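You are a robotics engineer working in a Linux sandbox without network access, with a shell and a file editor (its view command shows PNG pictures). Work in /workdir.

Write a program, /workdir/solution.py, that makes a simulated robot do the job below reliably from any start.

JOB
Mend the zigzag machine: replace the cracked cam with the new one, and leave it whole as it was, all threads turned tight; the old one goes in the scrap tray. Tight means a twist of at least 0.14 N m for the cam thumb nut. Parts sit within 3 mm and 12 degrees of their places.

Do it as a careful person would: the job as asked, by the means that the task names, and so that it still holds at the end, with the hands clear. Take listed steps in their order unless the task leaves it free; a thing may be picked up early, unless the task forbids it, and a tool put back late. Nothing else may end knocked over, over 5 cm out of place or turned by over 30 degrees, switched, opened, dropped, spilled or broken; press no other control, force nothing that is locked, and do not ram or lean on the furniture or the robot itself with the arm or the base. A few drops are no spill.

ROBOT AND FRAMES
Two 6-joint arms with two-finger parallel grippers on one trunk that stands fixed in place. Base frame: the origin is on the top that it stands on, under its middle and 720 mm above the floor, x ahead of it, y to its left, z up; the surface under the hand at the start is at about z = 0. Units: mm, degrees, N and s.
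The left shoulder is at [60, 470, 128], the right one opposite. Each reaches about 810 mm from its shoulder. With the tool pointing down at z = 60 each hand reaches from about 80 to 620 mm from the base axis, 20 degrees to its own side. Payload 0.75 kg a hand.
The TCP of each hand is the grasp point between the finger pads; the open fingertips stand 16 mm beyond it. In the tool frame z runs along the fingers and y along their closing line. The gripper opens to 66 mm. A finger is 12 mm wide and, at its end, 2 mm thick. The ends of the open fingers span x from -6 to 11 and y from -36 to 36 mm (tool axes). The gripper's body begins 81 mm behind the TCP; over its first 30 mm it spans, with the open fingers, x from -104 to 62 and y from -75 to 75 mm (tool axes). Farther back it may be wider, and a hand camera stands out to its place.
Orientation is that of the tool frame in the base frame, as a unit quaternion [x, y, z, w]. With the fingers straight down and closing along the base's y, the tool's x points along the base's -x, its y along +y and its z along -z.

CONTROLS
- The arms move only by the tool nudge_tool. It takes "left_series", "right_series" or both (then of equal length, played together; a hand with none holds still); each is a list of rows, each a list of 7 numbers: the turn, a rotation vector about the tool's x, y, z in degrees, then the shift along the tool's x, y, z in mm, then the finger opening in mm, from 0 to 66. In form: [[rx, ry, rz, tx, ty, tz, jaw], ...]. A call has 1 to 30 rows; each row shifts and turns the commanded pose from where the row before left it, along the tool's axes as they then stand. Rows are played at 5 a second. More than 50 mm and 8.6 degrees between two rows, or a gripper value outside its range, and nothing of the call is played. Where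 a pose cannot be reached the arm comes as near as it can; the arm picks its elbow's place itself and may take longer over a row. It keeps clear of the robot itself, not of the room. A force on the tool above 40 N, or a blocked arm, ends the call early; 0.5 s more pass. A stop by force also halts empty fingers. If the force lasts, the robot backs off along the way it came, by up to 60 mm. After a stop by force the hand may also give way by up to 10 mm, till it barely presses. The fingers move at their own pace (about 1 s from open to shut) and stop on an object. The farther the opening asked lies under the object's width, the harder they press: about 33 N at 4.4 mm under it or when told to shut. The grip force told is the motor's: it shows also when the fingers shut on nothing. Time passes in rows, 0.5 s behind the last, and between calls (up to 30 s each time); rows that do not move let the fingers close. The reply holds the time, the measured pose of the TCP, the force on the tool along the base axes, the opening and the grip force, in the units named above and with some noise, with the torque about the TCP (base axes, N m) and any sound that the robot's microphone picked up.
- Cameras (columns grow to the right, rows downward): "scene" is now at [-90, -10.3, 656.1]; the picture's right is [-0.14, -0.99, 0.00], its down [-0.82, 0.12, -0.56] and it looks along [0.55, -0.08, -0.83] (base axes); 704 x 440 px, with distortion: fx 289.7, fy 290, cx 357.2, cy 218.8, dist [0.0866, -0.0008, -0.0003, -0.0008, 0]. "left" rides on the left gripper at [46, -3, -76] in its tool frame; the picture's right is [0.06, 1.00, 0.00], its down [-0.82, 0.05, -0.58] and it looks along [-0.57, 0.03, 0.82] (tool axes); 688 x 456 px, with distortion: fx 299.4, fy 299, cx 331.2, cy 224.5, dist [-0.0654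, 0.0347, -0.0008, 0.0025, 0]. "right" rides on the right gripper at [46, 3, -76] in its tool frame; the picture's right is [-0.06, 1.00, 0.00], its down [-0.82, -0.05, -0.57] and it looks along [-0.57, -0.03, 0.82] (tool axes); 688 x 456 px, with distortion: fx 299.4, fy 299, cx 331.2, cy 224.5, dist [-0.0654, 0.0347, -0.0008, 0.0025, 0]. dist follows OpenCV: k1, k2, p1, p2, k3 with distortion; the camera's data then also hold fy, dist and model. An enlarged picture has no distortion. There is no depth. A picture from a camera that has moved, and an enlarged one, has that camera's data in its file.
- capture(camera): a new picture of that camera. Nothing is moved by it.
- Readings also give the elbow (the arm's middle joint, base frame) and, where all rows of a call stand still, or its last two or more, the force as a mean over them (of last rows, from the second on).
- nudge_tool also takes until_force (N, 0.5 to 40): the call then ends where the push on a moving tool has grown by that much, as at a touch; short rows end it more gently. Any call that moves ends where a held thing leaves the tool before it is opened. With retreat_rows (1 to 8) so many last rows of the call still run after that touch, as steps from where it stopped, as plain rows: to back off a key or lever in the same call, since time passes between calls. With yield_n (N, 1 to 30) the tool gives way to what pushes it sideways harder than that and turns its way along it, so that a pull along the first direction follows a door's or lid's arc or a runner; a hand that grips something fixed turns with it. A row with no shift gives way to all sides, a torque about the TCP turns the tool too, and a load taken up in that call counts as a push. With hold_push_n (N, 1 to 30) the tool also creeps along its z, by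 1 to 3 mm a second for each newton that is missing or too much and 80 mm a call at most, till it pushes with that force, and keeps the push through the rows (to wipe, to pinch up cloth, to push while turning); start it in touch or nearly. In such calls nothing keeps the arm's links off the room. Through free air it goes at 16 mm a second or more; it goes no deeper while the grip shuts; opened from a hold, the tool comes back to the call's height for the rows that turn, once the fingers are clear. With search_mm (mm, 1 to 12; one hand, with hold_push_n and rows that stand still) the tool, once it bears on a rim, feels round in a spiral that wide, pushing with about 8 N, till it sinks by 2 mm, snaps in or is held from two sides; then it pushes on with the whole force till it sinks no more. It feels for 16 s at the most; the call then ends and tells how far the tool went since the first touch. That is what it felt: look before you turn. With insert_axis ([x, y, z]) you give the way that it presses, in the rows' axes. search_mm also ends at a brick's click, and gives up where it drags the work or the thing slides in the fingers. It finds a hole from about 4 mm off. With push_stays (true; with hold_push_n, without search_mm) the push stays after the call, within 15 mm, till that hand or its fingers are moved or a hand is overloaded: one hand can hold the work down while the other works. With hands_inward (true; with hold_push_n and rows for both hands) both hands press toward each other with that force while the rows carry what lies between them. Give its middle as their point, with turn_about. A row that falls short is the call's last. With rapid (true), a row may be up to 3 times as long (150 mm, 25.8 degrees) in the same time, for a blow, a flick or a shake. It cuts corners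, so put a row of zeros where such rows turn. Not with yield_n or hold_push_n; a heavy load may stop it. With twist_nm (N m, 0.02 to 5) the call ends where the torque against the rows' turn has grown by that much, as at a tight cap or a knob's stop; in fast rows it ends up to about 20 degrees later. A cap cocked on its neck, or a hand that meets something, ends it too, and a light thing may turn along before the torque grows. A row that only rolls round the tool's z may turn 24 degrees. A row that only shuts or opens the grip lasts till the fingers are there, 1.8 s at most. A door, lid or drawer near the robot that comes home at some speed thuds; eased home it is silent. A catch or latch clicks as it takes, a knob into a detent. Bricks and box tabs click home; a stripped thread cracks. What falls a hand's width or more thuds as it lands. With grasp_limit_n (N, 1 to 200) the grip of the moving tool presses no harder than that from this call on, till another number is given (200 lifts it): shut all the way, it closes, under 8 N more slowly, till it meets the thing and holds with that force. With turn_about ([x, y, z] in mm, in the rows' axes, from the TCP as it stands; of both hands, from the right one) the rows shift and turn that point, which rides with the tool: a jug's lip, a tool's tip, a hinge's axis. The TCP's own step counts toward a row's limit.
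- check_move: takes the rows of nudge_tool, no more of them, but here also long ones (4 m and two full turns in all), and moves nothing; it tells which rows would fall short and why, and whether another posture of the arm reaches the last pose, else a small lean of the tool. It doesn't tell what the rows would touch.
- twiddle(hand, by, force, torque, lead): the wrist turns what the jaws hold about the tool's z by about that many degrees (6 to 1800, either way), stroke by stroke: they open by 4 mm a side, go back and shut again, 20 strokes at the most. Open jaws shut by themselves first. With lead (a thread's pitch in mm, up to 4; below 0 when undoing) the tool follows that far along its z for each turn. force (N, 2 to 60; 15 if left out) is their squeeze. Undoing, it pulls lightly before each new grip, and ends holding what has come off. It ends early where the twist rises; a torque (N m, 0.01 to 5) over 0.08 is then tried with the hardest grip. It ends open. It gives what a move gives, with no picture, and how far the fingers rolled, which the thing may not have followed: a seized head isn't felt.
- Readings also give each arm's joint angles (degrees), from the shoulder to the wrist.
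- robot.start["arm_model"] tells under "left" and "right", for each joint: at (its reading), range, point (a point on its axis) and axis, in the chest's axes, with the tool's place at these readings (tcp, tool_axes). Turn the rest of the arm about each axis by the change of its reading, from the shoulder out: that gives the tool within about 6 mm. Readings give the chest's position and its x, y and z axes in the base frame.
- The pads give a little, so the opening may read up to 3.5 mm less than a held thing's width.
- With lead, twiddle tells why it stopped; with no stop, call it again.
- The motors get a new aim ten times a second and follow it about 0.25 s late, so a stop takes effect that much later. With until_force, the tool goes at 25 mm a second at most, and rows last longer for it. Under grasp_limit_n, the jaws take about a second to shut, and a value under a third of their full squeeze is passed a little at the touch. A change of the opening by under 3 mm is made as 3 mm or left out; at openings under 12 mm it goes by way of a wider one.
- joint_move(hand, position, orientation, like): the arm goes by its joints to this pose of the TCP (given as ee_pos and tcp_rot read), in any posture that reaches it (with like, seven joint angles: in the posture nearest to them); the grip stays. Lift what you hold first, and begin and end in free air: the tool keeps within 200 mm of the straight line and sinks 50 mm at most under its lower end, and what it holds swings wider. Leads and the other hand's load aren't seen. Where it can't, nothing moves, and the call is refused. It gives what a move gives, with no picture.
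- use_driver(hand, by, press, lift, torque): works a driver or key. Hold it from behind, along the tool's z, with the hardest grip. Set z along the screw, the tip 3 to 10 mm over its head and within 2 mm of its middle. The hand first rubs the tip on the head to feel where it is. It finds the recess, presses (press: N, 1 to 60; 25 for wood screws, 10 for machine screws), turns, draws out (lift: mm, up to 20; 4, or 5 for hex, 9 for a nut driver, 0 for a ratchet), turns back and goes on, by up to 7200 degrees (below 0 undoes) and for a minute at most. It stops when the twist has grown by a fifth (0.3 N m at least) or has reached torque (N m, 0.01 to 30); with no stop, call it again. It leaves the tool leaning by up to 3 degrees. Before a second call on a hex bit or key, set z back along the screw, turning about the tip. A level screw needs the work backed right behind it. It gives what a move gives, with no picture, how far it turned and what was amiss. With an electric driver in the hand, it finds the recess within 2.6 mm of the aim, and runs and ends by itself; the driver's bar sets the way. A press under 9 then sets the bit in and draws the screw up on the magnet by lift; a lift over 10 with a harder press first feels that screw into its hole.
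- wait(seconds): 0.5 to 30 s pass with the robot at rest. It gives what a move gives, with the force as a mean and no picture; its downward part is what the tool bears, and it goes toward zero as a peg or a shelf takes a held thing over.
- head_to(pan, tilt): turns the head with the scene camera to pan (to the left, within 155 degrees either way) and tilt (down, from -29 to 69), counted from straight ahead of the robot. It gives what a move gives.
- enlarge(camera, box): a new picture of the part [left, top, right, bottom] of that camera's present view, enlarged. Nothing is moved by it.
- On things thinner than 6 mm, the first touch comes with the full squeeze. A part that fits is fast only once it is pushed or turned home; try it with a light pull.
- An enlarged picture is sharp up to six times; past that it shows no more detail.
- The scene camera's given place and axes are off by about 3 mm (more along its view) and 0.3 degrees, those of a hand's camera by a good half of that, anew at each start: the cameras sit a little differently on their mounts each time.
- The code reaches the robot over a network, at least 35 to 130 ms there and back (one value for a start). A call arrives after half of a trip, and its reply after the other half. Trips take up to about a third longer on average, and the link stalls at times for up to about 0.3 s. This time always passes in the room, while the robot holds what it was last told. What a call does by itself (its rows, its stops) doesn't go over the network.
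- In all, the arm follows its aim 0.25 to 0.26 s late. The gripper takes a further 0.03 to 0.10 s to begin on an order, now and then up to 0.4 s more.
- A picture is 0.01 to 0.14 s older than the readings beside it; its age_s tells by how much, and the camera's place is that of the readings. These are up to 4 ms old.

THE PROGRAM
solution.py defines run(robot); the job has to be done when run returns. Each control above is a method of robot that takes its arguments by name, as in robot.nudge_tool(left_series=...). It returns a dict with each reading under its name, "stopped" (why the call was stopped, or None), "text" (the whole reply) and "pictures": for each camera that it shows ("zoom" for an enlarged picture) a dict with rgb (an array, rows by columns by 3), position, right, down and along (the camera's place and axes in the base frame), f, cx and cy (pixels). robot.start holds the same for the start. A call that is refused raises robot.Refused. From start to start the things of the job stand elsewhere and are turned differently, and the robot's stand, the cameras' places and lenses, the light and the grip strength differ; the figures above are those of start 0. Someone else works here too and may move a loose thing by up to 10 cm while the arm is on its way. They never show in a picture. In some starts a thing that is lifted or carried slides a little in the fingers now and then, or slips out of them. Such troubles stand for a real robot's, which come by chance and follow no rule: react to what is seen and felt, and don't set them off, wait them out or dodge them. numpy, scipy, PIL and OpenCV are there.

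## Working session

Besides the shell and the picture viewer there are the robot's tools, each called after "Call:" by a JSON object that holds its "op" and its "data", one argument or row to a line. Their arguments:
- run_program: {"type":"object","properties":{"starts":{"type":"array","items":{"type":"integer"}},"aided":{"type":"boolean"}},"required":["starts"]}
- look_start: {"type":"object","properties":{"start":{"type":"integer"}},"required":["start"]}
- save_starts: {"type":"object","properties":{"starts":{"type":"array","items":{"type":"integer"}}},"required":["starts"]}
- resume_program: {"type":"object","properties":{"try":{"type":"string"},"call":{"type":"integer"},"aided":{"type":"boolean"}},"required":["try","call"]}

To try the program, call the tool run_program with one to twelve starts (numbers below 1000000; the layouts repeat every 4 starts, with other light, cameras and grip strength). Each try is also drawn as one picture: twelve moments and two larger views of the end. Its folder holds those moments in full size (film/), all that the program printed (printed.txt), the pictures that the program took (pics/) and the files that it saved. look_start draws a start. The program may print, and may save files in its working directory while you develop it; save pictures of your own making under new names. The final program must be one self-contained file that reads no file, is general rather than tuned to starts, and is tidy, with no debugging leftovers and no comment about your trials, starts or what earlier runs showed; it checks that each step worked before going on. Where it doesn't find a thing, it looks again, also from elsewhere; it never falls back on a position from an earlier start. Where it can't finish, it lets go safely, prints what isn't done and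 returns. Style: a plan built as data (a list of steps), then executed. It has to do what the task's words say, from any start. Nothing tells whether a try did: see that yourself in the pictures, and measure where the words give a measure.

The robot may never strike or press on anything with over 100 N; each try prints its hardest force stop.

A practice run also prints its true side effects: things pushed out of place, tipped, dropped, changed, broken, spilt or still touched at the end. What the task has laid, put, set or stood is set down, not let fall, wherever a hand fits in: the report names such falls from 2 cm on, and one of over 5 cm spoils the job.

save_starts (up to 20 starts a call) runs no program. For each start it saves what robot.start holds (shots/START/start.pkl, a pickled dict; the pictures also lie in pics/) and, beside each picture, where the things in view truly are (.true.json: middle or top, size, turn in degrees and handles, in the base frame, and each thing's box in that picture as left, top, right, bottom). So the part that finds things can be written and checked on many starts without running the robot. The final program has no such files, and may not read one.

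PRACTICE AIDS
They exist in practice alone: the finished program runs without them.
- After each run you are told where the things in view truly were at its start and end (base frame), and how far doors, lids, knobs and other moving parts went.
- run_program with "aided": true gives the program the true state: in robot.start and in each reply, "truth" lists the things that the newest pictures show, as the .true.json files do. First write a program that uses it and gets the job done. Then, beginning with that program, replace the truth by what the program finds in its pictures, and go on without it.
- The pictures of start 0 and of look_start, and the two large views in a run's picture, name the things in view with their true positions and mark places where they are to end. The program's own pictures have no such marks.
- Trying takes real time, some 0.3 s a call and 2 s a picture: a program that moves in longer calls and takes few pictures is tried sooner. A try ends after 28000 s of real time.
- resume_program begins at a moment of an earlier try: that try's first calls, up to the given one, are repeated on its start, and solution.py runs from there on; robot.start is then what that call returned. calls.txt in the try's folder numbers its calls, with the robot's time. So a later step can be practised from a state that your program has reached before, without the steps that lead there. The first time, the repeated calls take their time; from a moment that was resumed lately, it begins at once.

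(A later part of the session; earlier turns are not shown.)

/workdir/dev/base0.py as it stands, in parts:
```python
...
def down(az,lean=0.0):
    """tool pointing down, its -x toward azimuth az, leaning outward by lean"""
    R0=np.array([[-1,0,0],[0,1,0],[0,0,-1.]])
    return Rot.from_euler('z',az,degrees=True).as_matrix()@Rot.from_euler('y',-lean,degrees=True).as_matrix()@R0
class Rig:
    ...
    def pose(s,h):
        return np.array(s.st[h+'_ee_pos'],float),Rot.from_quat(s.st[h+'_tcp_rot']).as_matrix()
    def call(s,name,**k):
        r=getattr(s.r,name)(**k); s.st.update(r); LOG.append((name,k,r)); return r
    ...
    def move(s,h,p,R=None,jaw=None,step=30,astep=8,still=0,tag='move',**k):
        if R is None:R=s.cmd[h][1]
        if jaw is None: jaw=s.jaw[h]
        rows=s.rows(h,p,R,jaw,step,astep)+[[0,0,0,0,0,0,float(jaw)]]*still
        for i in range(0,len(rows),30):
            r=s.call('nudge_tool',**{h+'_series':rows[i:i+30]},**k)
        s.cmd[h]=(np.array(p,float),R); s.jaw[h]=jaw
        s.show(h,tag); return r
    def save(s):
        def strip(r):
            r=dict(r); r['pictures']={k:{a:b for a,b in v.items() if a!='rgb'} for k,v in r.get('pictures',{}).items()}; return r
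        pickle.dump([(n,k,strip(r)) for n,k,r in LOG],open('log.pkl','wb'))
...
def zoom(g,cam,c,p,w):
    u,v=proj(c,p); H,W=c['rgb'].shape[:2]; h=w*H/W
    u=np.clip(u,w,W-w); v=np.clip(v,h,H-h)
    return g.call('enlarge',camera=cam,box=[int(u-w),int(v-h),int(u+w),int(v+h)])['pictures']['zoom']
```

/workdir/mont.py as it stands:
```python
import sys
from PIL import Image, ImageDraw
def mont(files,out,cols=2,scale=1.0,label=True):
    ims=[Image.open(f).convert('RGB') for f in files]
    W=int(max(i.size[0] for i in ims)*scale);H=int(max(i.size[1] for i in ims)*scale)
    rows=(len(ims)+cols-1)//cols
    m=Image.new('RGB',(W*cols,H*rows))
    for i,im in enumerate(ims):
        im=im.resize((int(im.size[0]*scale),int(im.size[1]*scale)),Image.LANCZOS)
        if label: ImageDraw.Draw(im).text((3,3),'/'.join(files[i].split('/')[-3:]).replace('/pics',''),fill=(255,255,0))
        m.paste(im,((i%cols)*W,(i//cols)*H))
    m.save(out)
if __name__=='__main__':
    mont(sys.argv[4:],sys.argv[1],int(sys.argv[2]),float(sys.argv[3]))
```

View /workdir/pics/m.png

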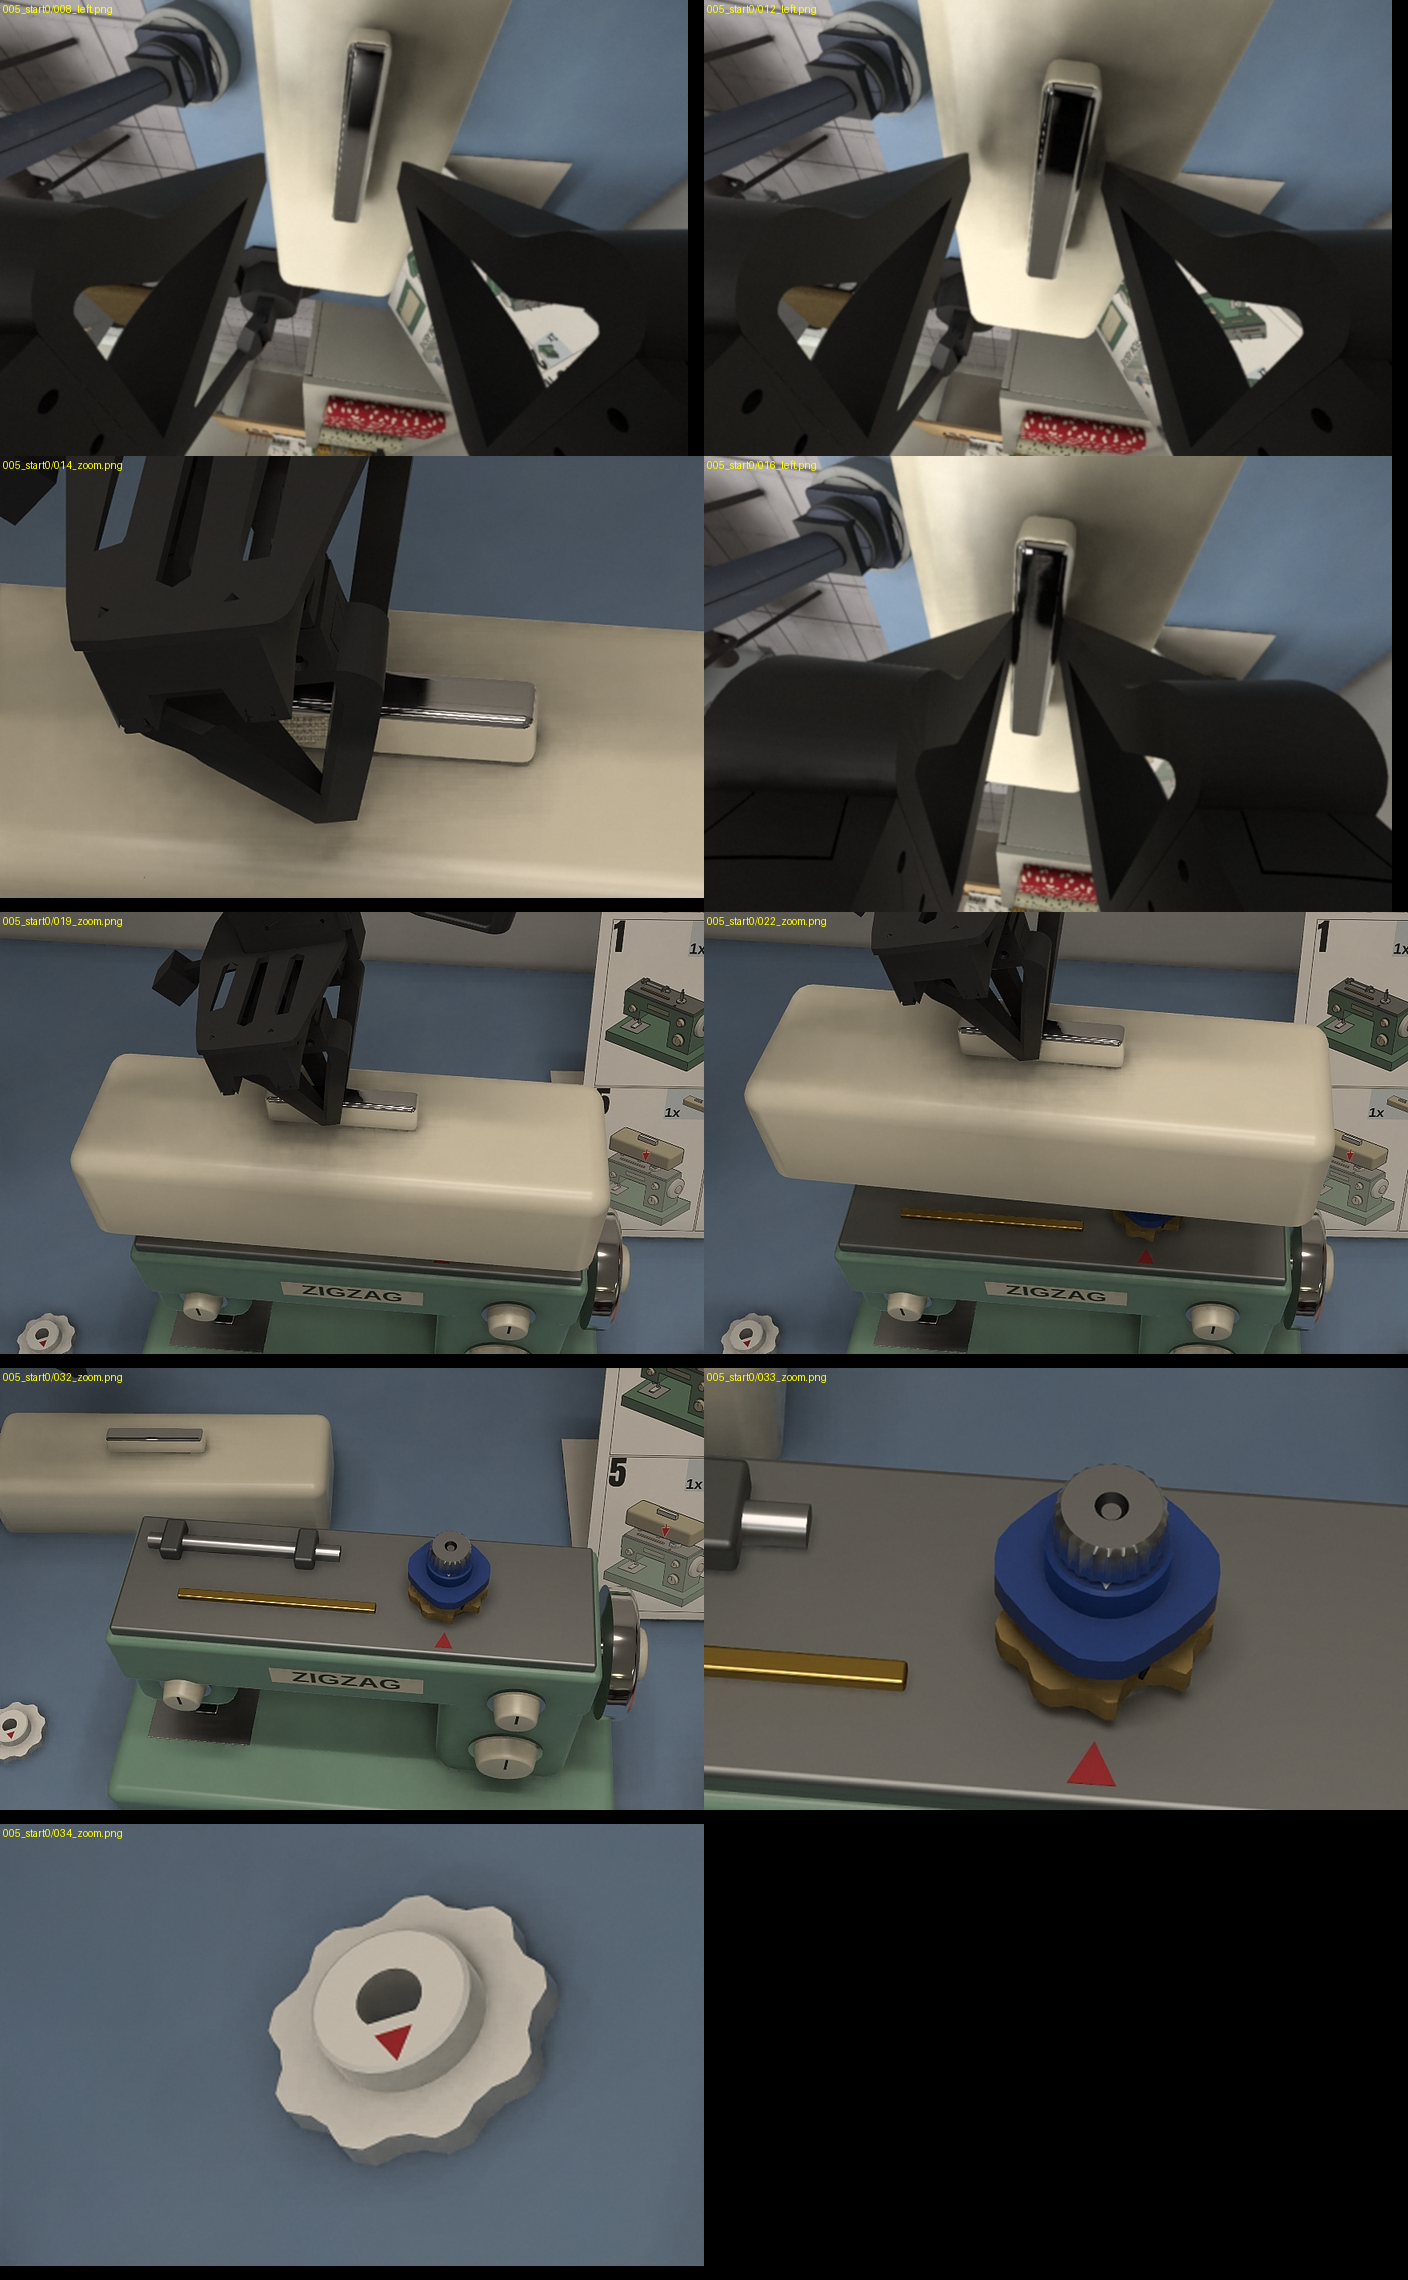

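```bash
cd /workdir; cat > dev/kin.py <<'EOF'
class Arm:
    """Serial chain from the arm model; joint angles in degrees (the six that move)."""
    def __init__(s,model,chest_p,chest_R=np.eye(3)):
        s.idx=[i for i,a in enumerate(model['axis']) if np.linalg.norm(a)>0.5]
        s.at=np.array(model['at'])[s.idx]; s.rng=np.array(model['range'])[s.idx]
        s.pt=np.array(model['point'])[s.idx]+chest_p; s.ax=np.array(model['axis'])[s.idx]; s.ax/=np.linalg.norm(s.ax,axis=1)[:,None]
        s.p0=np.array(model['tcp'])+chest_p
        u,_,v=np.linalg.svd(np.array(model['tool_axes']).T); s.R0=u@v
    def fk(s,q,jac=False):
        R=np.eye(3);t=np.zeros(3);A=[];P=[]
        for a,p,d in zip(s.ax,s.pt,np.radians(q-s.at)):
            A.append(R@a);P.append(R@p+t)
            Ri=Rot.from_rotvec(a*d).as_matrix(); t=t+R@(p-Ri@p); R=R@Ri
        p=R@s.p0+t; Rt=R@s.R0
        if not jac: return p,Rt
        A=np.array(A);P=np.array(P)
        return p,Rt,np.vstack([np.cross(A,p-P).T*np.pi/180,A.T])
    def ik(s,p,R,q):
        q=np.array(q,float)
        for i in range(60):
            pp,RR,J=s.fk(q,True)
            e=np.r_[p-pp,Rot.from_matrix(R@RR.T).as_rotvec(degrees=True)]
            W=np.array([1,1,1,4,4,4.])
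            Jw=J*W[:,None]
            dq=np.linalg.solve(Jw.T@Jw+1e-3*np.eye(6),Jw.T@(e*W))
            q+=dq*min(1,15/ (np.abs(dq).max()+1e-9))
            if np.abs(dq).max()<1e-4:break
        return q
EOF
cat > an1.py <<'EOF'
import sys
exec(open('dev/base0.py').read()); exec(open('dev/kin.py').read())
L=pickle.load(open(sys.argv[1]+'/log.pkl','rb')); h=sys.argv[2] if len(sys.argv)>2 else 'left'
st=L[0][2]; arm=Arm(st['arm_model'][h],np.array([0,0,128.]))
p=np.array(st[h+'_ee_pos']);R=Rot.from_quat(st[h+'_tcp_rot']).as_matrix(); qp=arm.at
for i,(n,k,r) in enumerate(L):
    if n!='nudge_tool' or h+'_series' not in k: continue
    for row in k[h+'_series']:
        p=p+R@np.array(row[3:6]); R=R@Rot.from_rotvec(row[:3],degrees=True).as_matrix()
    qr=np.array(r[h+'_joint angles'])[arm.idx]
    qi=arm.ik(np.array(r[h+'_ee_pos']),Rot.from_quat(r[h+'_tcp_rot']).as_matrix(),qr)
    qc=arm.ik(p,R,qr)
    J=arm.fk(qi,True)[2].copy(); J[:3]*=180/np.pi/1000
    tau=J.T@np.r_[r[h+'_contact_force'],r[h+'_torque']]
    print(i,'q',np.round(qr,0),'dcmd',np.round(qc-qp,1),'err',qi-qc,'tau',np.round(tau,1))
    qp=qc
EOF
python3 an1.py runs/004_start0;python3 an1.py runs/005_start0
```

```text
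2 q [ 47. -27.  96.  -1. 100.   2.] dcmd [47.4 -7.8  5.5 -0.4 -8.6  2.2] err [ 0.26 -0.02 -0.06 -0.75  0.08  0.22] tau [-0.3 -0.2 -1.3 -0.2 -0.5 -0. ]
3 q [ 47. -27.  96.  -1. 100.   2.] dcmd [ 0. -0.  0. -0.  0.  0.] err [ 0.25 -0.04 -0.03 -0.74  0.07  0.21] tau [ 0.  -0.2 -0.4  0.1 -0.2  0. ]
4 q [ 47. -27.  96.  -1. 100.   2.] dcmd [0. 0. 0. 0. 0. 0.] err [ 0.27 -0.05 -0.02 -0.75  0.07  0.23] tau [-0.2 -0.4 -0.8 -0.1 -0.3  0. ]
5 q [ 66.  -3.  77.   7.  89. -22.] dcmd [ 18.9  23.8 -20.4   8.4 -11.8 -24.9] err [ 0.15 -0.1   0.8  -1.13  0.38  0.55] tau [ 0.   0.9  3.1 -0.2  1.8  0.1]
6 q [ 69.   4.  73.   6.  86. -21.] dcmd [ 2.7  6.9 -4.4 -0.8 -2.8  2.3] err [ 0.04  0.09  0.81 -0.8   0.61 -0.22] tau [-0.4  1.   3.3 -0.3  2.3 -0.1]
7 q [ 69.   4.  72.   6.  86. -21.] dcmd [ 0.  0. -0. -0.  0.  0.] err [ 0.09  0.19  0.58 -0.89  0.62 -0.  ] tau [-0.4  0.6  2.9 -0.3  2.1 -0.1]
11 q [ 69.   4.  72.   6.  86. -21.] dcmd [-0.3  0.2 -0.2  0.1  0.1 -0.3] err [ 0.4   0.26  0.42 -1.01  0.57  0.14] tau [-0.   0.9  2.7 -0.1  1.8 -0. ]
12 q [ 69.   4.  72.   6.  86. -21.] dcmd [-0.3  0.2 -0.2  0.1  0.1 -0.3] err [ 0.7   0.17  0.72 -1.11  0.33  0.4 ] tau [ 0.3  1.2  3.6 -0.   2.3  0.1]
13 q [ 69.   5.  72.   6.  86. -21.] dcmd [-0.3  0.2 -0.2  0.1  0.1 -0.3] err [ 0.85  0.26  0.45 -1.16  0.49  0.56] tau [0.8 1.1 3.4 0.2 2.2 0.1]
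14 q [ 68.   5.  72.   6.  86. -21.] dcmd [ 0.3 -0.2  0.2 -0.1 -0.1  0.3] err [ 0.49  0.42  0.18 -1.05  0.64  0.24] tau [ 0.3  0.7  1.9 -0.   1.3  0.1]
15 q [ 68.   5.  72.   6.  86. -21.] dcmd [ 0.3 -0.2  0.2 -0.1 -0.1  0.3] err [ 0.21  0.6  -0.05 -0.96  0.72 -0.03] tau [ 0.  -0.1  0.8 -0.   0.8 -0.1]
16 q [ 69.   5.  72.   6.  86. -21.] dcmd [ 0.3 -0.2  0.2 -0.1 -0.1  0.3] err [-0.08  0.76 -0.24 -0.78  0.73 -0.14] tau [ 0.1  0.7  0.4  0.   0.  -0.1]
17 q [ 69.   5.  72.   6.  86. -21.] dcmd [-0.1 -0.4  0.5  0.  -0.1 -0.1] err [ 0.03  1.15 -0.68 -0.82  0.76 -0.02] tau [-0.6 -0.8 -2.5 -0.1 -1.6 -0. ]
18 q [ 69.   5.  72.   6.  86. -21.] dcmd [-0.1 -0.4  0.5  0.  -0.1 -0.1] err [ 0.22  1.47 -0.45 -0.99  0.51  0.11] tau [-0.7 -0.6 -3.2 -0.1 -2.3 -0. ]
19 q [ 69.   4.  73.   6.  86. -21.] dcmd [-0.1 -0.4  0.5  0.  -0.1 -0.1] err [ 0.3   1.6  -0.49 -0.87  0.46  0.19] tau [-0.4 -0.2 -3.  -0.1 -2.3 -0.1]
20 q [ 69.   4.  73.   6.  86. -21.] dcmd [ 0.1  0.4 -0.5 -0.   0.1  0.1] err [ 0.18  1.2  -0.01 -0.83  0.4   0.06] tau [-0.3  0.9 -0.6 -0.1 -1.  -0.1]
21 q [ 69.   4.  73.   6.  86. -21.] dcmd [ 0.1  0.4 -0.5 -0.   0.1  0.1] err [ 0.1   0.82  0.44 -0.8   0.33 -0.03] tau [-0.7  1.1  2.2 -0.4  1.1 -0.1]
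22 q [ 69.   4.  72.   6.  86. -21.] dcmd [ 0.1  0.4 -0.5 -0.   0.1  0.1] err [ 0.1   0.36  0.77 -0.89  0.26 -0.03] tau [-0.2  1.3  3.  -0.2  1.6 -0.1]
23 q [ 69.   4.  72.   6.  86. -21.] dcmd [-0.   0.1 -0.5 -0.   0.4  0.1] err [ 0.15  0.24  0.66 -0.9   0.23  0.02] tau [ 0.2  1.3  3.7 -0.1  2.3 -0.1]
24 q [ 69.   4.  71.   6.  87. -21.] dcmd [-0.   0.1 -0.5 -0.   0.4  0.1] err [ 0.1   0.41  0.31 -0.92  0.57 -0.17] tau [ 0.6  1.   3.5  0.1  2.3 -0.1]
25 q [ 69.   5.  71.   6.  87. -21.] dcmd [-0.   0.1 -0.5 -0.   0.4  0.1] err [ 0.17  0.45  0.38 -0.96  0.44  0.04] tau [-0.4  1.   3.3 -0.4  2.1 -0.1]
26 q [ 69.   5.  70.   6.  88. -21.] dcmd [-0.   0.1 -0.6 -0.   0.4  0.1] err [ 0.12  0.4   0.37 -0.89  0.37 -0.01] tau [ 0.   0.7  3.5 -0.1  2.4 -0.1]
27 q [ 69.   5.  70.   6.  88. -21.] dcmd [ 0.  -0.1  0.6  0.  -0.4 -0.1] err [ 0.07  0.57 -0.25 -0.75  0.76 -0.08] tau [-0.4  0.3  1.7 -0.2  1.3 -0.1]
28 q [ 69.   5.  70.   6.  87. -21.] dcmd [ 0.  -0.1  0.5  0.  -0.4 -0.1] err [ 0.18  0.71 -0.82 -0.94  0.86  0.14] tau [-0.3 -1.6 -1.2 -0.  -0.  -0. ]
29 q [ 69.   5.  70.   6.  87. -21.] dcmd [ 0.  -0.1  0.5  0.  -0.4 -0.1] err [ 0.14  0.79 -0.76 -0.87  0.83  0.01] tau [-0.5 -0.8 -1.6 -0.1 -0.8 -0. ]
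30 q [ 69.   5.  71.   6.  86. -21.] dcmd [ 0.  -0.1  0.5  0.  -0.4 -0.1] err [ 0.11  0.9  -0.6  -0.84  0.66  0.14] tau [-0.6 -0.8 -2.2 -0.1 -1.3 -0. ]
2 q [ 47. -27.  96.  -1. 100.   2.] dcmd [47.4 -7.8  5.5 -0.4 -8.6  2.2] err [ 0.26 -0.02 -0.06 -0.75  0.08  0.22] tau [-0.3 -0.2 -1.3 -0.2 -0.5 -0. ]
3 q [ 70.  10.  64.   2.  97. -19.] dcmd [ 23.2  36.9 -32.8   3.7  -3.6 -21. ] err [ 0.17  0.21  0.64 -0.9  -0.01  0.62] tau [-0.3  1.2  3.5 -0.3  2.3  0.1]
4 q [ 70.  11.  63.   3.  98. -19.] dcmd [-0.1 -0.1 -0.5  0.6  0.  -0.4] err [ 0.28  0.61  0.05 -1.24  0.51  0.8 ] tau [-0.4  1.3  3.4 -0.4  2.2  0.1]
5 q [ 70.  11.  63.   3.  97. -19.] dcmd [-0.1 -0.3  0.3  0.4 -0.4 -0.3] err [ 0.4   1.03 -0.44 -1.1   0.51  0.46] tau [-0.2 -0.4 -0.6 -0.1 -0.2  0.1]
6 q [ 70.  11.  64.   4.  97. -19.] dcmd [-0.1 -0.4  0.4  0.  -0.1  0.2] err [ 0.52  1.42 -0.44 -0.9   0.34  0.15] tau [ 0.4 -0.3 -2.9  0.2 -2.3  0. ]
8 q [ 70.  10.  69.   4.  92. -20.] dcmd [ 0.  -1.1  5.5 -0.  -4.3 -0.3] err [ 0.49  1.44 -0.38 -0.92  0.5   0.51] tau [-0.2 -0.6 -3.5 -0.  -2.5  0.1]
9 q [ 70.   9.  72.   4.  90. -20.] dcmd [ 0.  -0.5  3.  -0.  -2.5 -0.2] err [ 0.47  1.59 -0.6  -0.92  0.56  0.54] tau [ 0.2 -0.6 -3.8  0.2 -2.6  0.1]
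13 q [ 70.   9.  72.   3.  89. -20.] dcmd [ 0.  0. -0. -0.  0.  0.] err [-0.04  1.36 -0.08 -1.38 -0.31 -0.04] tau [-0.7  1.2 -0.9 -0.5 -1.4 -0.2]
15 q [ 70.  10.  63.   3.  98. -20.] dcmd [ -0.    2.2 -10.9   0.    8.7   0.7] err [ 0.15  0.3   0.99 -1.12  0.05 -0.16] tau [ 0.1  2.2  4.4 -0.2  2.6 -0.1]
18 q [ 70.  16.  43.   4. 111. -19.] dcmd [ -0.    6.2 -19.6   0.3  13.4   1.1] err [ 0.27  0.22  1.3  -1.27 -0.27 -0.36] tau [-0.   2.5  4.3 -0.3  3.  -0. ]
21 q [ 47.  -9.  75.   8. 107. -41.] dcmd [-23.6 -26.   33.    3.8  -4.5 -22.7] err [ 0.82  0.85  0.15 -1.12 -0.29  0.49] tau [-0.1  0.7 -2.  -0.  -1.9  0.1]
22 q [ 28.   8.  57.  10. 110. -58.] dcmd [-19.   18.5 -19.1   2.4   3.5 -17.8] err [ 0.49 -0.05  0.9  -0.81  0.02  0.42] tau [ 0.3  2.   4.1 -0.3  2.4  0.2]
23 q [ 27.   7. 105.  11.  64. -68.] dcmd [  0.   -1.5  49.2   0.5 -46.9  -9.1] err [ 0.05 -0.04 -0.06 -0.78  0.11  0.47] tau [-0.1 -0.2 -0.1 -0.1  0.1  0.1]
24 q [ 27.   9. 109.  12.  57. -69.] dcmd [-0.   3.3  4.   0.9 -7.1 -1.7] err [-0.03 -0.85 -0.23 -0.57  0.34  0.31] tau [-0.2 -3.6 -2.4 -0.   0.   0.1]
25 q [ 27.  10. 109.  12.  57. -69.] dcmd [-0.  0. -0.  0.  0. -0.] err [ 0.15 -0.58 -0.3  -0.42  0.42  0.4 ] tau [-0.  -3.4 -1.9  0.3  0.1  0.1]
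26 q [ 25.   2.  95.  10.  80. -67.] dcmd [ -2.8  -8.9 -14.5  -1.7  23.5   2.2] err [ 0.64  0.87  0.69 -0.55 -0.05  0.16] tau [ 0.3  1.7  1.   0.  -0.3 -0.1]
```

```bash
cd /workdir; cat > dev/t3.py <<'EOF'
def settle(g,h,p,R,n=3,**k):
    g.move(h,p,R,**k)
    for i in range(n):
        q,Q=g.pose(h)
        g.move(h,g.cmd[h][0]+(np.array(p)-q)*0.7,Rot.from_rotvec(Rot.from_matrix(R@Q.T).as_rotvec()*0.7).as_matrix()@g.cmd[h][1],tag='fix')
def run(robot):
    g=Rig(robot)
    try:
        g.call('head_to',pan=5,tilt=55)
        c=g.call('capture',camera='scene')['pictures']['scene']
        zoom(g,'scene',c,[195,57,200],110)
        g.move('left',[220,300,330],down(-45,10))
        R=down(-90,10)
        settle(g,'left',[195,60,300],R,jaw=55)
        c=g.call('capture',camera='left')['pictures']['left']
        g.move('left',g.cmd['left'][0]+[0,0,-20],step=5)
        g.move('left',g.cmd['left'][0]+[0,0,-16],step=3,until_force=12)
        g.move('left',g.cmd['left'][0],jaw=0,still=5)
        g.move('left',g.cmd['left'][0]+[0,0,95],step=6)
        g.move('left',[250,230,365],step=15)
        g.move('left',[390,260,350],step=15)
        g.move('left',[390,260,110],step=15)
        g.move('left',[390,260,68],step=3,until_force=10)
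        g.move('left',g.cmd['left'][0],jaw=45,still=4)
        g.move('left',[390,280,330],step=15)
        c=g.call('capture',camera='scene')['pictures']['scene']
        zoom(g,'scene',c,[195,57,200],110)
        zoom(g,'scene',c,[195,-30,200],50)
        zoom(g,'scene',c,[195,140,200],50)
        zoom(g,'scene',c,[195,5,220],30)
        for h,s in(('left',1),('right',-1)):
            if h=='right':
                g.move('left',[300,350,340],down(-30,0))
                g.move('right',[220,-300,340],down(45,10))
            for p,az,lean in [((195,120,320),-70,0),((195,60,300),-74,0),((195,5,285),-74,10),((195,5,285),-74,10),((195,15,290),-90,0),((180,20,290),-110,10),((210,20,290),-40,10),((195,60,300),-74,0),((195,5,285),-74,25)]:
                g.move(h,[p[0],5+s*(p[1]-5),p[2]],down(s*az,lean),jaw=66)
                g.call('enlarge',camera=h,box=[0,0,688,456])
            g.call('capture',camera=h)
            g.call('enlarge',camera=h,box=[230,50,430,200])
            g.move(h,[220,s*250,340],down(-s*50,10))
    finally: g.save()
EOF
cat dev/base0.py dev/t3.py > solution.py
```

```text
(no output)
```

Call:
{"op": "run_program", "data": {
  "starts": [0,1,2],
  "aided": true
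}}

```text
start 0: the program ran to its end; ended at 72 s after 68 calls; force stops 0; side effects: none; picture: runs/006_start0/film.png
truly, at the start (base frame, mm): new cam middle [165.0, 320.0, 8.0], turned -65.0 degrees; top cover middle [195.0, 57.0, 230.0], turned -90.0 degrees; scrap tray top [145.0, -260.0, 4.0], turned -90.0 degrees; leaflet middle [411.0, -307.0, 133.0], turned -86.0 degrees; fabric bolt middle [360.0, -800.0, 203.0], turned -91.0 degrees; scrap tray middle [145.0, -260.0, 13.0], turned -90.0 degrees
truly, at the end (base frame, mm): new cam middle [165.0, 320.0, 8.0], turned -65.0 degrees; scallop cam middle [195.0, 5.0, 225.0], turned -90.0 degrees; top cover middle [394.0, 253.0, 40.0], turned -85.0 degrees; cam thumb nut middle [195.0, 5.0, 239.0], turned -90.0 degrees; cracked cam middle [195.0, 5.0, 209.0], turned -90.0 degrees; scrap tray top [145.0, -260.0, 4.0], turned -90.0 degrees; leaflet middle [411.0, -307.0, 133.0], turned -86.0 degrees; scrap tray middle [145.0, -260.0, 13.0], turned -90.0 degrees; zigzag machine middle [195.0, 55.0, 122.0], turned -90.0 degrees
=[-0.09  0.02 -0.15] o=65.5 g=0.1 stop=None pics=[]
 39 move       t=48.6 l p=[191.4  55.6 297.2] dp=[-3.6 -4.4 -2.8] dR=[ 1.37 -1.61  0.19] F=[ 1.4 -9.2  2.5] T=[-0.08 -0.1   0.15] o=65.5 g=0.1 stop=None pics=[]
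 41 move       t=50.0 l p=[194.9   3.7 282.5] dp=[-0.1 -1.3 -2.5] dR=[ 1.81 -1.51  0.13] F=[  3.9 -11.7   5.4] T=[ 0.07  0.04 -0.14] o=65.5 g=0.1 stop=None pics=[]
 45 move       t=52.6 l p=[214.4 247.3 346.1] dp=[-5.6 -2.7  6.1] dR=[ 0.03 -1.55 -0.09] F=[ 1.6 -4.6  4.8] T=[-0.04 -0.08  0.12] o=65.5 g=0.1 stop=None pics=[]
 46 move       t=54.1 l p=[292.1 349.6 346.9] dp=[-7.9 -0.4  6.9] dR=[-0.27 -1.   -0.16] F=[-5.3  1.9 -7.6] T=[-0.02 -0.07  0.06] o=65.5 g=0.1 stop=None pics=[]
 47 move       t=56.1 r p=[ 219.2 -300.8  337.2] dp=[-0.8 -0.8 -2.8] dR=[-1.04  0.01 -0.01] F=[-2.3 -4.8 -5.3] T=[-0.08  0.1   0.16] o=65.9 g=0.1 stop=None pics=[]
 48 move       t=58.0 r p=[ 197.6 -110.4  314.8] dp=[ 2.6 -0.4 -5.2] dR=[-1.26 -0.6  -0.62] F=[ -2.8 -11.   -8.7] T=[ 0.08  0.01 -0.1 ] o=65.9 g=0.0 stop=None pics=[]
 50 move       t=59.3 r p=[197.6 -51.8 294.7] dp=[ 2.6 -1.8 -5.3] dR=[-1.24 -0.64 -0.67] F=[ -4.2 -13.2  -9.3] T=[ 0.07 -0.1  -0.14] o=65.9 g=0.1 stop=None pics=[]
 52 move       t=60.3 r p=[195.    1.4 278.3] dp=[ 0.  -3.6 -6.7] dR=[-1.95 -0.39  0.28] F=[ -3.9 -14.9  -8.5] T=[-0.03  0.08  0.12] o=65.9 g=0.1 stop=None pics=[]
 54 move       t=61.1 r p=[195.3   2.7 278.2] dp=[ 0.3 -2.3 -6.8] dR=[-1.63 -0.43  0.19] F=[ -2.2 -14.9  -8. ] T=[-0.01  0.09  0.12] o=65.9 g=0.2 stop=None pics=[]
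 56 move       t=62.3 r p=[192.9  -4.5 284.7] dp=[-2.1  0.5 -5.3] dR=[-1.22 -0.57 -0.32] F=[ -4.1 -12.8  -6.3] T=[ 0.01  0.03 -0.05] o=65.9 g=0.1 stop=None pics=[]
 58 move       t=63.5 r p=[179.6  -6.4 276.4] dp=[ -0.4   3.6 -13.6] dR=[-2.22 -0.73 -0.24] F=[ 4.1 17.1  8. ] T=[-0.12 -0.06 -0.13] o=65.9 g=0.0 stop=None pics=[]
 60 move       t=66.1 r p=[212.6 -10.5 282.7] dp=[ 2.6 -0.5 -7.3] dR=[-1.32 -0.37  0.14] F=[ -2.6 -14.5  -8.9] T=[0.08 0.02 0.16] o=65.9 g=0.1 stop=None pics=[]
 62 move       t=67.8 r p=[193.9 -45.1 286.9] dp=[ -1.1   4.9 -13.1] dR=[-1.79 -0.49 -0.26] F=[ 2.  11.2  4.5] T=[ 0.04 -0.14 -0.16] o=65.9 g=0.1 stop=None pics=[]
 64 move       t=69.2 r p=[198.    7.8 270.7] dp=[  3.    2.8 -14.3] dR=[-2.32 -0.41 -0.23] F=[ 4.7 13.5  4.3] T=[-0.02  0.05  0.08] o=65.9 g=0.0 stop=None pics=[]
 68 move       t=71.7 r p=[ 220.1 -244.1  338.2] dp=[ 0.1  5.9 -1.8] dR=[-0.57 -0.4   0.19] F=[2.6 6.8 6. ] T=[ 0.08 -0.02 -0.1 ] o=65.9 g=0.1 stop=None pics=[]

start 1: the program ran to its end; ended at 73 s after 68 calls; force stops 0; side effects: none; picture: runs/006_start1/film.png
truly, at the start (base frame, mm): new cam middle [165.0, 320.0, 8.0], turned -65.0 degrees; top cover middle [195.0, 57.0, 230.0], turned -90.0 degrees; scrap tray top [145.0, -260.0, 4.0], turned -90.0 degrees; leaflet middle [425.0, -315.0, 133.0], turned -81.0 degrees; fabric bolt middle [360.0, -800.0, 203.0], turned -91.0 degrees; scrap tray middle [145.0, -260.0, 13.0], turned -90.0 degrees
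truly, at the end (base frame, mm): new cam middle [165.0, 320.0, 8.0], turned -65.0 degrees; scallop cam middle [195.0, 5.0, 225.0], turned -90.0 degrees; top cover middle [403.0, 258.0, 40.0], turned -91.0 degrees; cam thumb nut middle [195.0, 5.0, 239.0], turned -90.0 degrees; cracked cam middle [195.0, 5.0, 209.0], turned -90.0 degrees; scrap tray top [145.0, -260.0, 4.0], turned -90.0 degrees; leaflet middle [425.0, -315.0, 133.0], turned -81.0 degrees; scrap tray middle [145.0, -260.0, 13.0], turned -90.0 degrees; zigzag machine middle [195.0, 55.0, 122.0], turned -90.0 degrees
1 -8.4] T=[-0.07  0.05 -0.11] o=65.5 g=0.0 stop=None pics=[]
 39 move       t=49.2 l p=[191.7  53.6 300.1] dp=[-3.3 -6.4  0.1] dR=[ 1.1 -1.4  0.1] F=[ 2.2 -9.9  3.9] T=[-0.07 -0.08  0.18] o=65.5 g=0.1 stop=None pics=[]
 41 move       t=50.7 l p=[195.1   3.9 284.9] dp=[ 0.1 -1.1 -0.1] dR=[ 1.52 -1.15  0.04] F=[  4.5 -11.4   4.8] T=[ 0.07  0.04 -0.13] o=65.5 g=0.0 stop=None pics=[]
 45 move       t=53.3 l p=[217.3 246.6 348.2] dp=[-2.7 -3.4  8.2] dR=[ 0.14 -1.6  -0.18] F=[ 2.2 -5.   5.4] T=[-0.08 -0.12  0.11] o=65.5 g=0.2 stop=None pics=[]
 46 move       t=54.8 l p=[295.3 349.8 348.6] dp=[-4.7 -0.2  8.6] dR=[-0.13 -0.91 -0.13] F=[-6.5  2.5 -6.9] T=[ 0.04 -0.05  0.14] o=65.5 g=0.1 stop=None pics=[]
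 47 move       t=56.8 r p=[ 218.6 -300.   336.3] dp=[-1.4  0.  -3.7] dR=[-0.89 -0.05 -0.11] F=[-2.7 -4.  -6.8] T=[-0.08  0.06  0.14] o=66.0 g=0.1 stop=None pics=[]
 48 move       t=58.8 r p=[ 197.4 -111.5  314.7] dp=[ 2.4 -1.5 -5.3] dR=[-1.14 -0.38 -0.68] F=[-2.4 -9.6 -8.4] T=[ 0.04 -0.1  -0.13] o=66.0 g=0.1 stop=None pics=[]
 50 move       t=60.0 r p=[197.5 -51.5 294.8] dp=[ 2.5 -1.5 -5.2] dR=[-1.21 -0.48 -0.51] F=[ -4.3 -13.6  -9.6] T=[ 0.01 -0.12 -0.11] o=66.0 g=0.0 stop=None pics=[]
 52 move       t=61.0 r p=[195.9   2.3 277.5] dp=[ 0.9 -2.7 -7.5] dR=[-1.72 -0.49  0.03] F=[ -1.9 -15.2  -8.6] T=[-0.11  0.03  0.13] o=66.0 g=0.0 stop=None pics=[]
 54 move       t=61.9 r p=[196.2   3.2 277.5] dp=[ 1.2 -1.8 -7.5] dR=[-1.64 -0.57 -0.07] F=[ -3.2 -14.6  -7.9] T=[-0.09  0.03  0.06] o=66.0 g=0.0 stop=None pics=[]
 56 move       t=63.1 r p=[193.4  -3.5 283.4] dp=[-1.6  1.5 -6.6] dR=[-1.13 -0.49 -0.32] F=[ -3.9 -12.4  -7.5] T=[-0.03 -0.05 -0.17] o=66.0 g=0.1 stop=None pics=[]
 58 move       t=64.4 r p=[179.4  -6.9 277.7] dp=[ -0.6   3.1 -12.3] dR=[-1.92 -0.53 -0.07] F=[ 4.1 16.1  7.1] T=[-0.05 -0.07 -0.09] o=66.0 g=0.0 stop=None pics=[]
 60 move       t=66.8 r p=[212.4 -11.  283.5] dp=[ 2.4 -1.  -6.5] dR=[-1.21 -0.33  0.04] F=[ -3.4 -14.5  -8.5] T=[0.09 0.05 0.16] o=66.0 g=0.0 stop=None pics=[]
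 62 move       t=68.6 r p=[194.9 -45.2 288.1] dp=[ -0.1   4.8 -11.9] dR=[-1.72 -0.58 -0.26] F=[0.6 6.1 0.3] T=[ 0.05 -0.09 -0.14] o=66.0 g=0.1 stop=None pics=[]
 64 move       t=70.0 r p=[198.3   6.4 272.8] dp=[  3.3   1.4 -12.2] dR=[-2.13 -0.26 -0.28] F=[ 4.9 12.6  5.3] T=[-0.04  0.03  0.12] o=66.0 g=0.0 stop=None pics=[]
 68 move       t=72.6 r p=[ 218.7 -245.7  338.7] dp=[-1.3  4.3 -1.3] dR=[-0.35 -0.54 -0.17] F=[3.  5.2 5.4] T=[ 0.08  0.02 -0.08] o=66.0 g=0.1 stop=None pics=[]

start 2: the program crashed; ended at 2 s after 4 calls; force stops 0; side effects: none; picture: runs/006_start2/film.png
truly, at the start (base frame, mm): new cam middle [165.0, 320.0, 8.0], turned -65.0 degrees; top cover middle [195.0, 57.0, 230.0], turned -90.0 degrees; scrap tray top [145.0, -260.0, 4.0], turned -90.0 degrees; leaflet middle [464.0, -315.0, 133.0], turned -74.0 degrees; fabric bolt middle [360.0, -800.0, 203.0], turned -91.0 degrees; scrap tray middle [145.0, -260.0, 13.0], turned -90.0 degrees
truly, at the end (base frame, mm): new cam middle [165.0, 320.0, 8.0], turned -65.0 degrees; top cover middle [195.0, 57.0, 230.0], turned -90.0 degrees; scrap tray top [145.0, -260.0, 4.0], turned -90.0 degrees; leaflet middle [464.0, -315.0, 133.0], turned -74.0 degrees; fabric bolt middle [360.0, -800.0, 203.0], turned -91.0 degrees; scrap tray middle [145.0, -260.0, 13.0], turned -90.0 degrees
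Traceback (most recent call last):
  File "solution.py", line 60, in run
    g.move('left',[220,300,330],down(-45,10))
    ~~~~~~^^^^^^^^^^^^^^^^^^^^^^^^^^^^^^^^^^^
  File "solution.py", line 34, in move
    r=s.call('nudge_tool',**{h+'_series':rows[i:i+30]},**k)
  File "solution.py", line 16, in call
    r=getattr(s.r,name)(**k); s.st.update(r); LOG.append((name,k,r)); return r
Refused: 66.1 is not a number from 0 to 66
```

```bash
cd /workdir; d=runs/006_start0; ls $d/pics/*.png | xargs -n1 basename | tr '\n' ' '; grep -v "stop=None" $d/printed.txt | cut -c1-250; python3 mont.py pics/m.png 2 1 $(ls $d/pics/*zoom.png | sed -n '6,8p;11p;14,15p')
```

```text
000_left.png 000_right.png 000_scene.png 002_scene.png 003_zoom.png 010_left.png 025_scene.png 026_zoom.png 027_zoom.png 028_zoom.png 029_zoom.png 031_zoom.png 033_zoom.png 035_zoom.png 038_zoom.png 040_zoom.png 042_zoom.png 044_zoom.png 047_zoom.png 049_zoom.png 050_left.png 051_zoom.png 057_zoom.png 060_zoom.png 062_zoom.png 064_zoom.png 066_zoom.png 068_zoom.png 071_zoom.png 073_zoom.png 075_zoom.png 076_right.png 077_zoom.png  17 move       t=30.1 l p=[392.6 259.9  76.6] dp=[ 2.6 -0.1  8.6] dR=[-0.04 -1.04 -0.09] F=[-1.7  0.7 -2.9] T=[-0.31 -0.27  0.03] o=13.7 g=32.8 stop=stopped in row 14 (left hand): the force on the tool changed by as much as was asked; the commanded p
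```

View /workdir/pics/m.png

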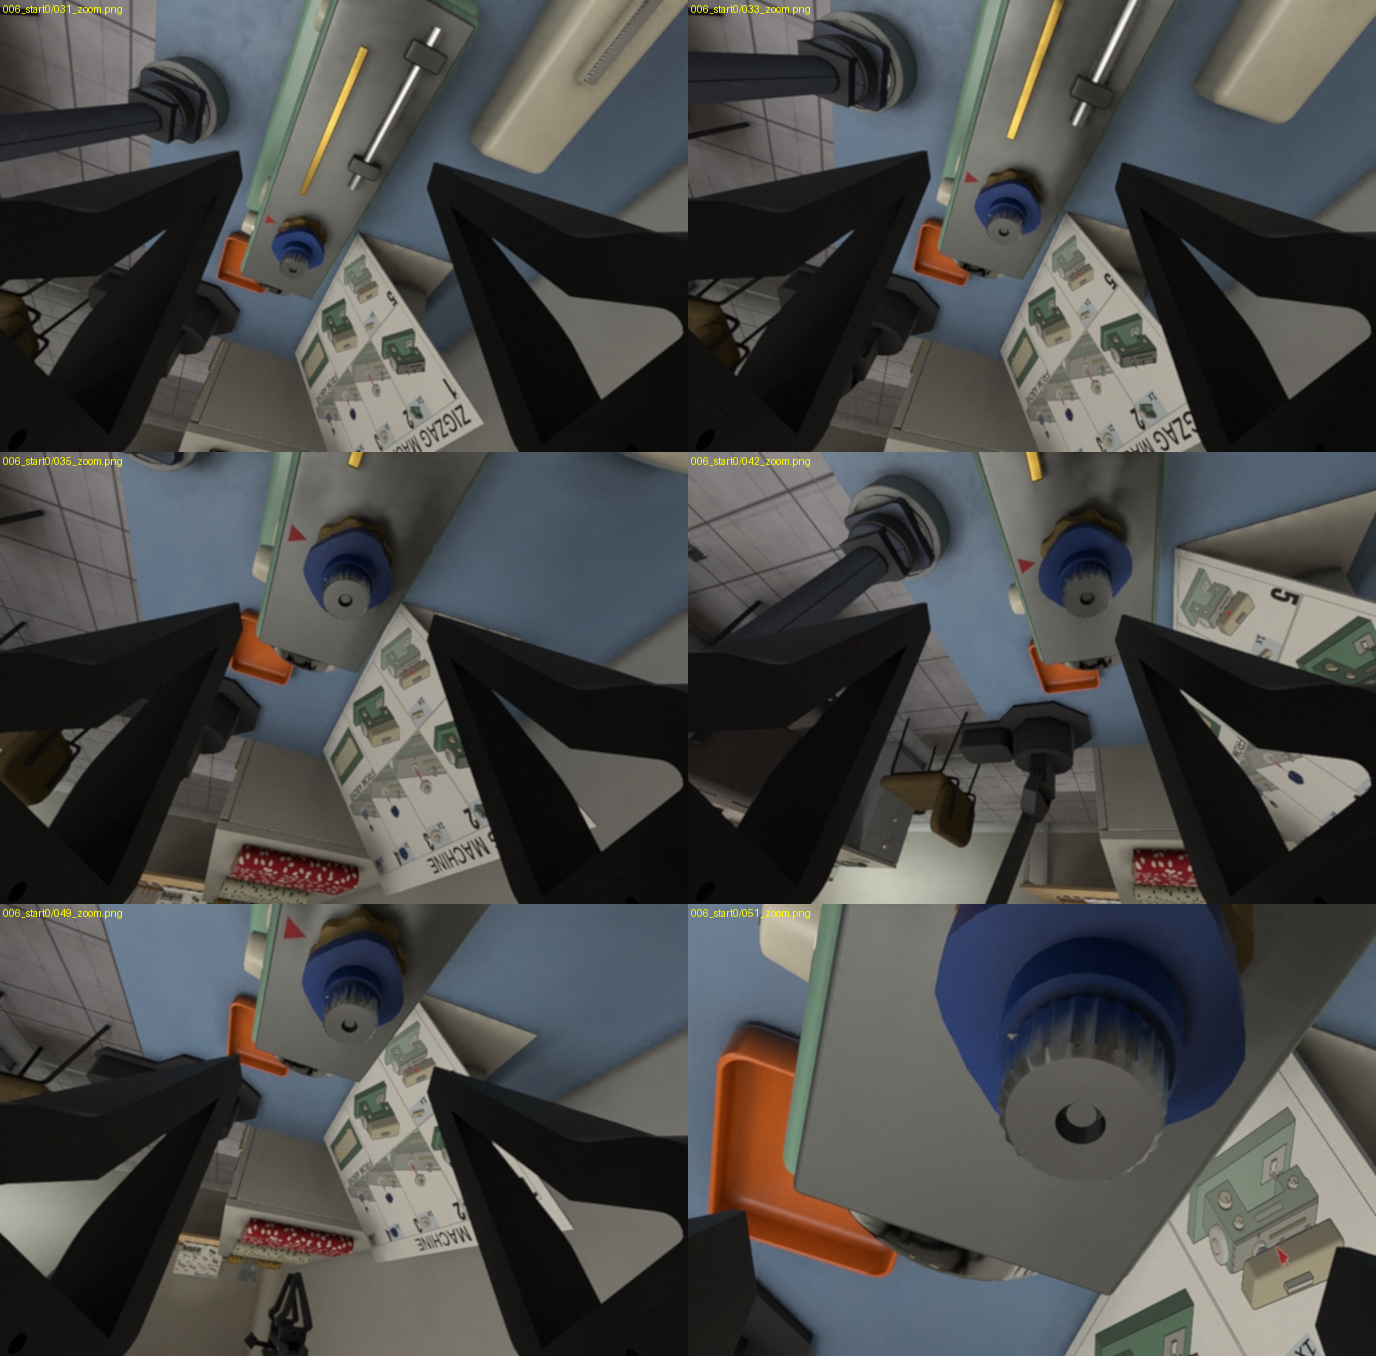

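```bash
cd /workdir; grep -v "stop=None" runs/006_start0/printed.txt | cut -c150-600; cat > tl.py <<'EOF'
import numpy as np, json, cv2, glob, pickle
from PIL import Image, ImageDraw
from scipy.spatial.transform import Rotation as Rot
np.set_printoptions(precision=2,suppress=True,linewidth=200)
def load(f):
    f=f.replace('.png','')
    c=json.load(open(f+'.json'))
    for k in('position','right','down','along'):c[k]=np.array(c[k],float)
    c['rgb']=np.array(Image.open(f+'.png').convert('RGB')); return c
def projP(c,P):
    d=P-c['position']; z=d@c['along']; x=d@c['right']/z; y=d@c['down']/z
    D=c.get('dist')
    if D is not None:
        r=x*x+y*y;k=1+D[0]*r+D[1]*r*r
        x,y=x*k+2*D[2]*x*y+D[3]*(r+2*x*x),y*k+D[2]*(r+2*y*y)+2*D[3]*x*y
    return np.stack([c['f']*x+c['cx'],c.get('fy',c['f'])*y+c['cy']],-1)
def ortho(c,z,x0,x1,y0,y1,s=4,grid=10):
    # image up = +x, right = -y
    xs=x1-(np.arange(int((x1-x0)*s))+.5)/s; ys=y1-(np.arange(int((y1-y0)*s))+.5)/s
    X,Y=np.meshgrid(xs,ys,indexing='ij'); uv=projP(c,np.stack([X,Y,0*X+z],-1)).astype(np.float32)
    im=Image.fromarray(cv2.remap(c['rgb'],uv[...,0],uv[...,1],cv2.INTER_CUBIC)); d=ImageDraw.Draw(im)
    if grid:
        for x in np.arange(np.ceil(x0/grid)*grid,x1,grid):
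            v=(x1-x)*s; d.text((0,v-5),str(int(x)),fill=(255,255,0))
            for y in np.arange(np.ceil(y0/grid)*grid,y1,grid):
                u=(y1-y)*s; d.line([u-2,v,u+2,v],fill=(255,255,0)); d.line([u,v-2,u,v+2],fill=(255,255,0))
        for y in np.arange(np.ceil(y0/grid)*grid,y1,grid):
            d.text(((y1-y)*s-8,0),str(int(y)),fill=(255,255,0))
    return im
def stack(ims,out,cols=1):
    ims=[Image.fromarray(i) if isinstance(i,np.ndarray) else i for i in ims]
    W=max(i.size[0] for i in ims);H=max(i.size[1] for i in ims); rows=(len(ims)+cols-1)//cols
    m=Image.new('RGB',(W*cols,H*rows))
    for i,im in enumerate(ims): m.paste(im,((i%cols)*W,(i//cols)*H))
    m.save(out)
EOF
python3 -c "
from tl import *
a=load('runs/006_start0/pics/026_zoom'); b=load('runs/006_start1/pics/'+sorted(glob.glob('runs/006_start1/pics/*zoom.png'))[1].split('/')[-1])
stack([ortho(c,196,135,255,-100,215,4.5) for c in (a,b)],'pics/m.png')
print(a['position'],b['position'])
"
```

```text
stopped in row 14 (left hand): the force on the tool changed by as much as was asked; the commanded pose now lies on the row's line, as far along as the tool got pics=[]
[-88.2   6.2 657.6] [-88.1   6.2 657.6]
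```

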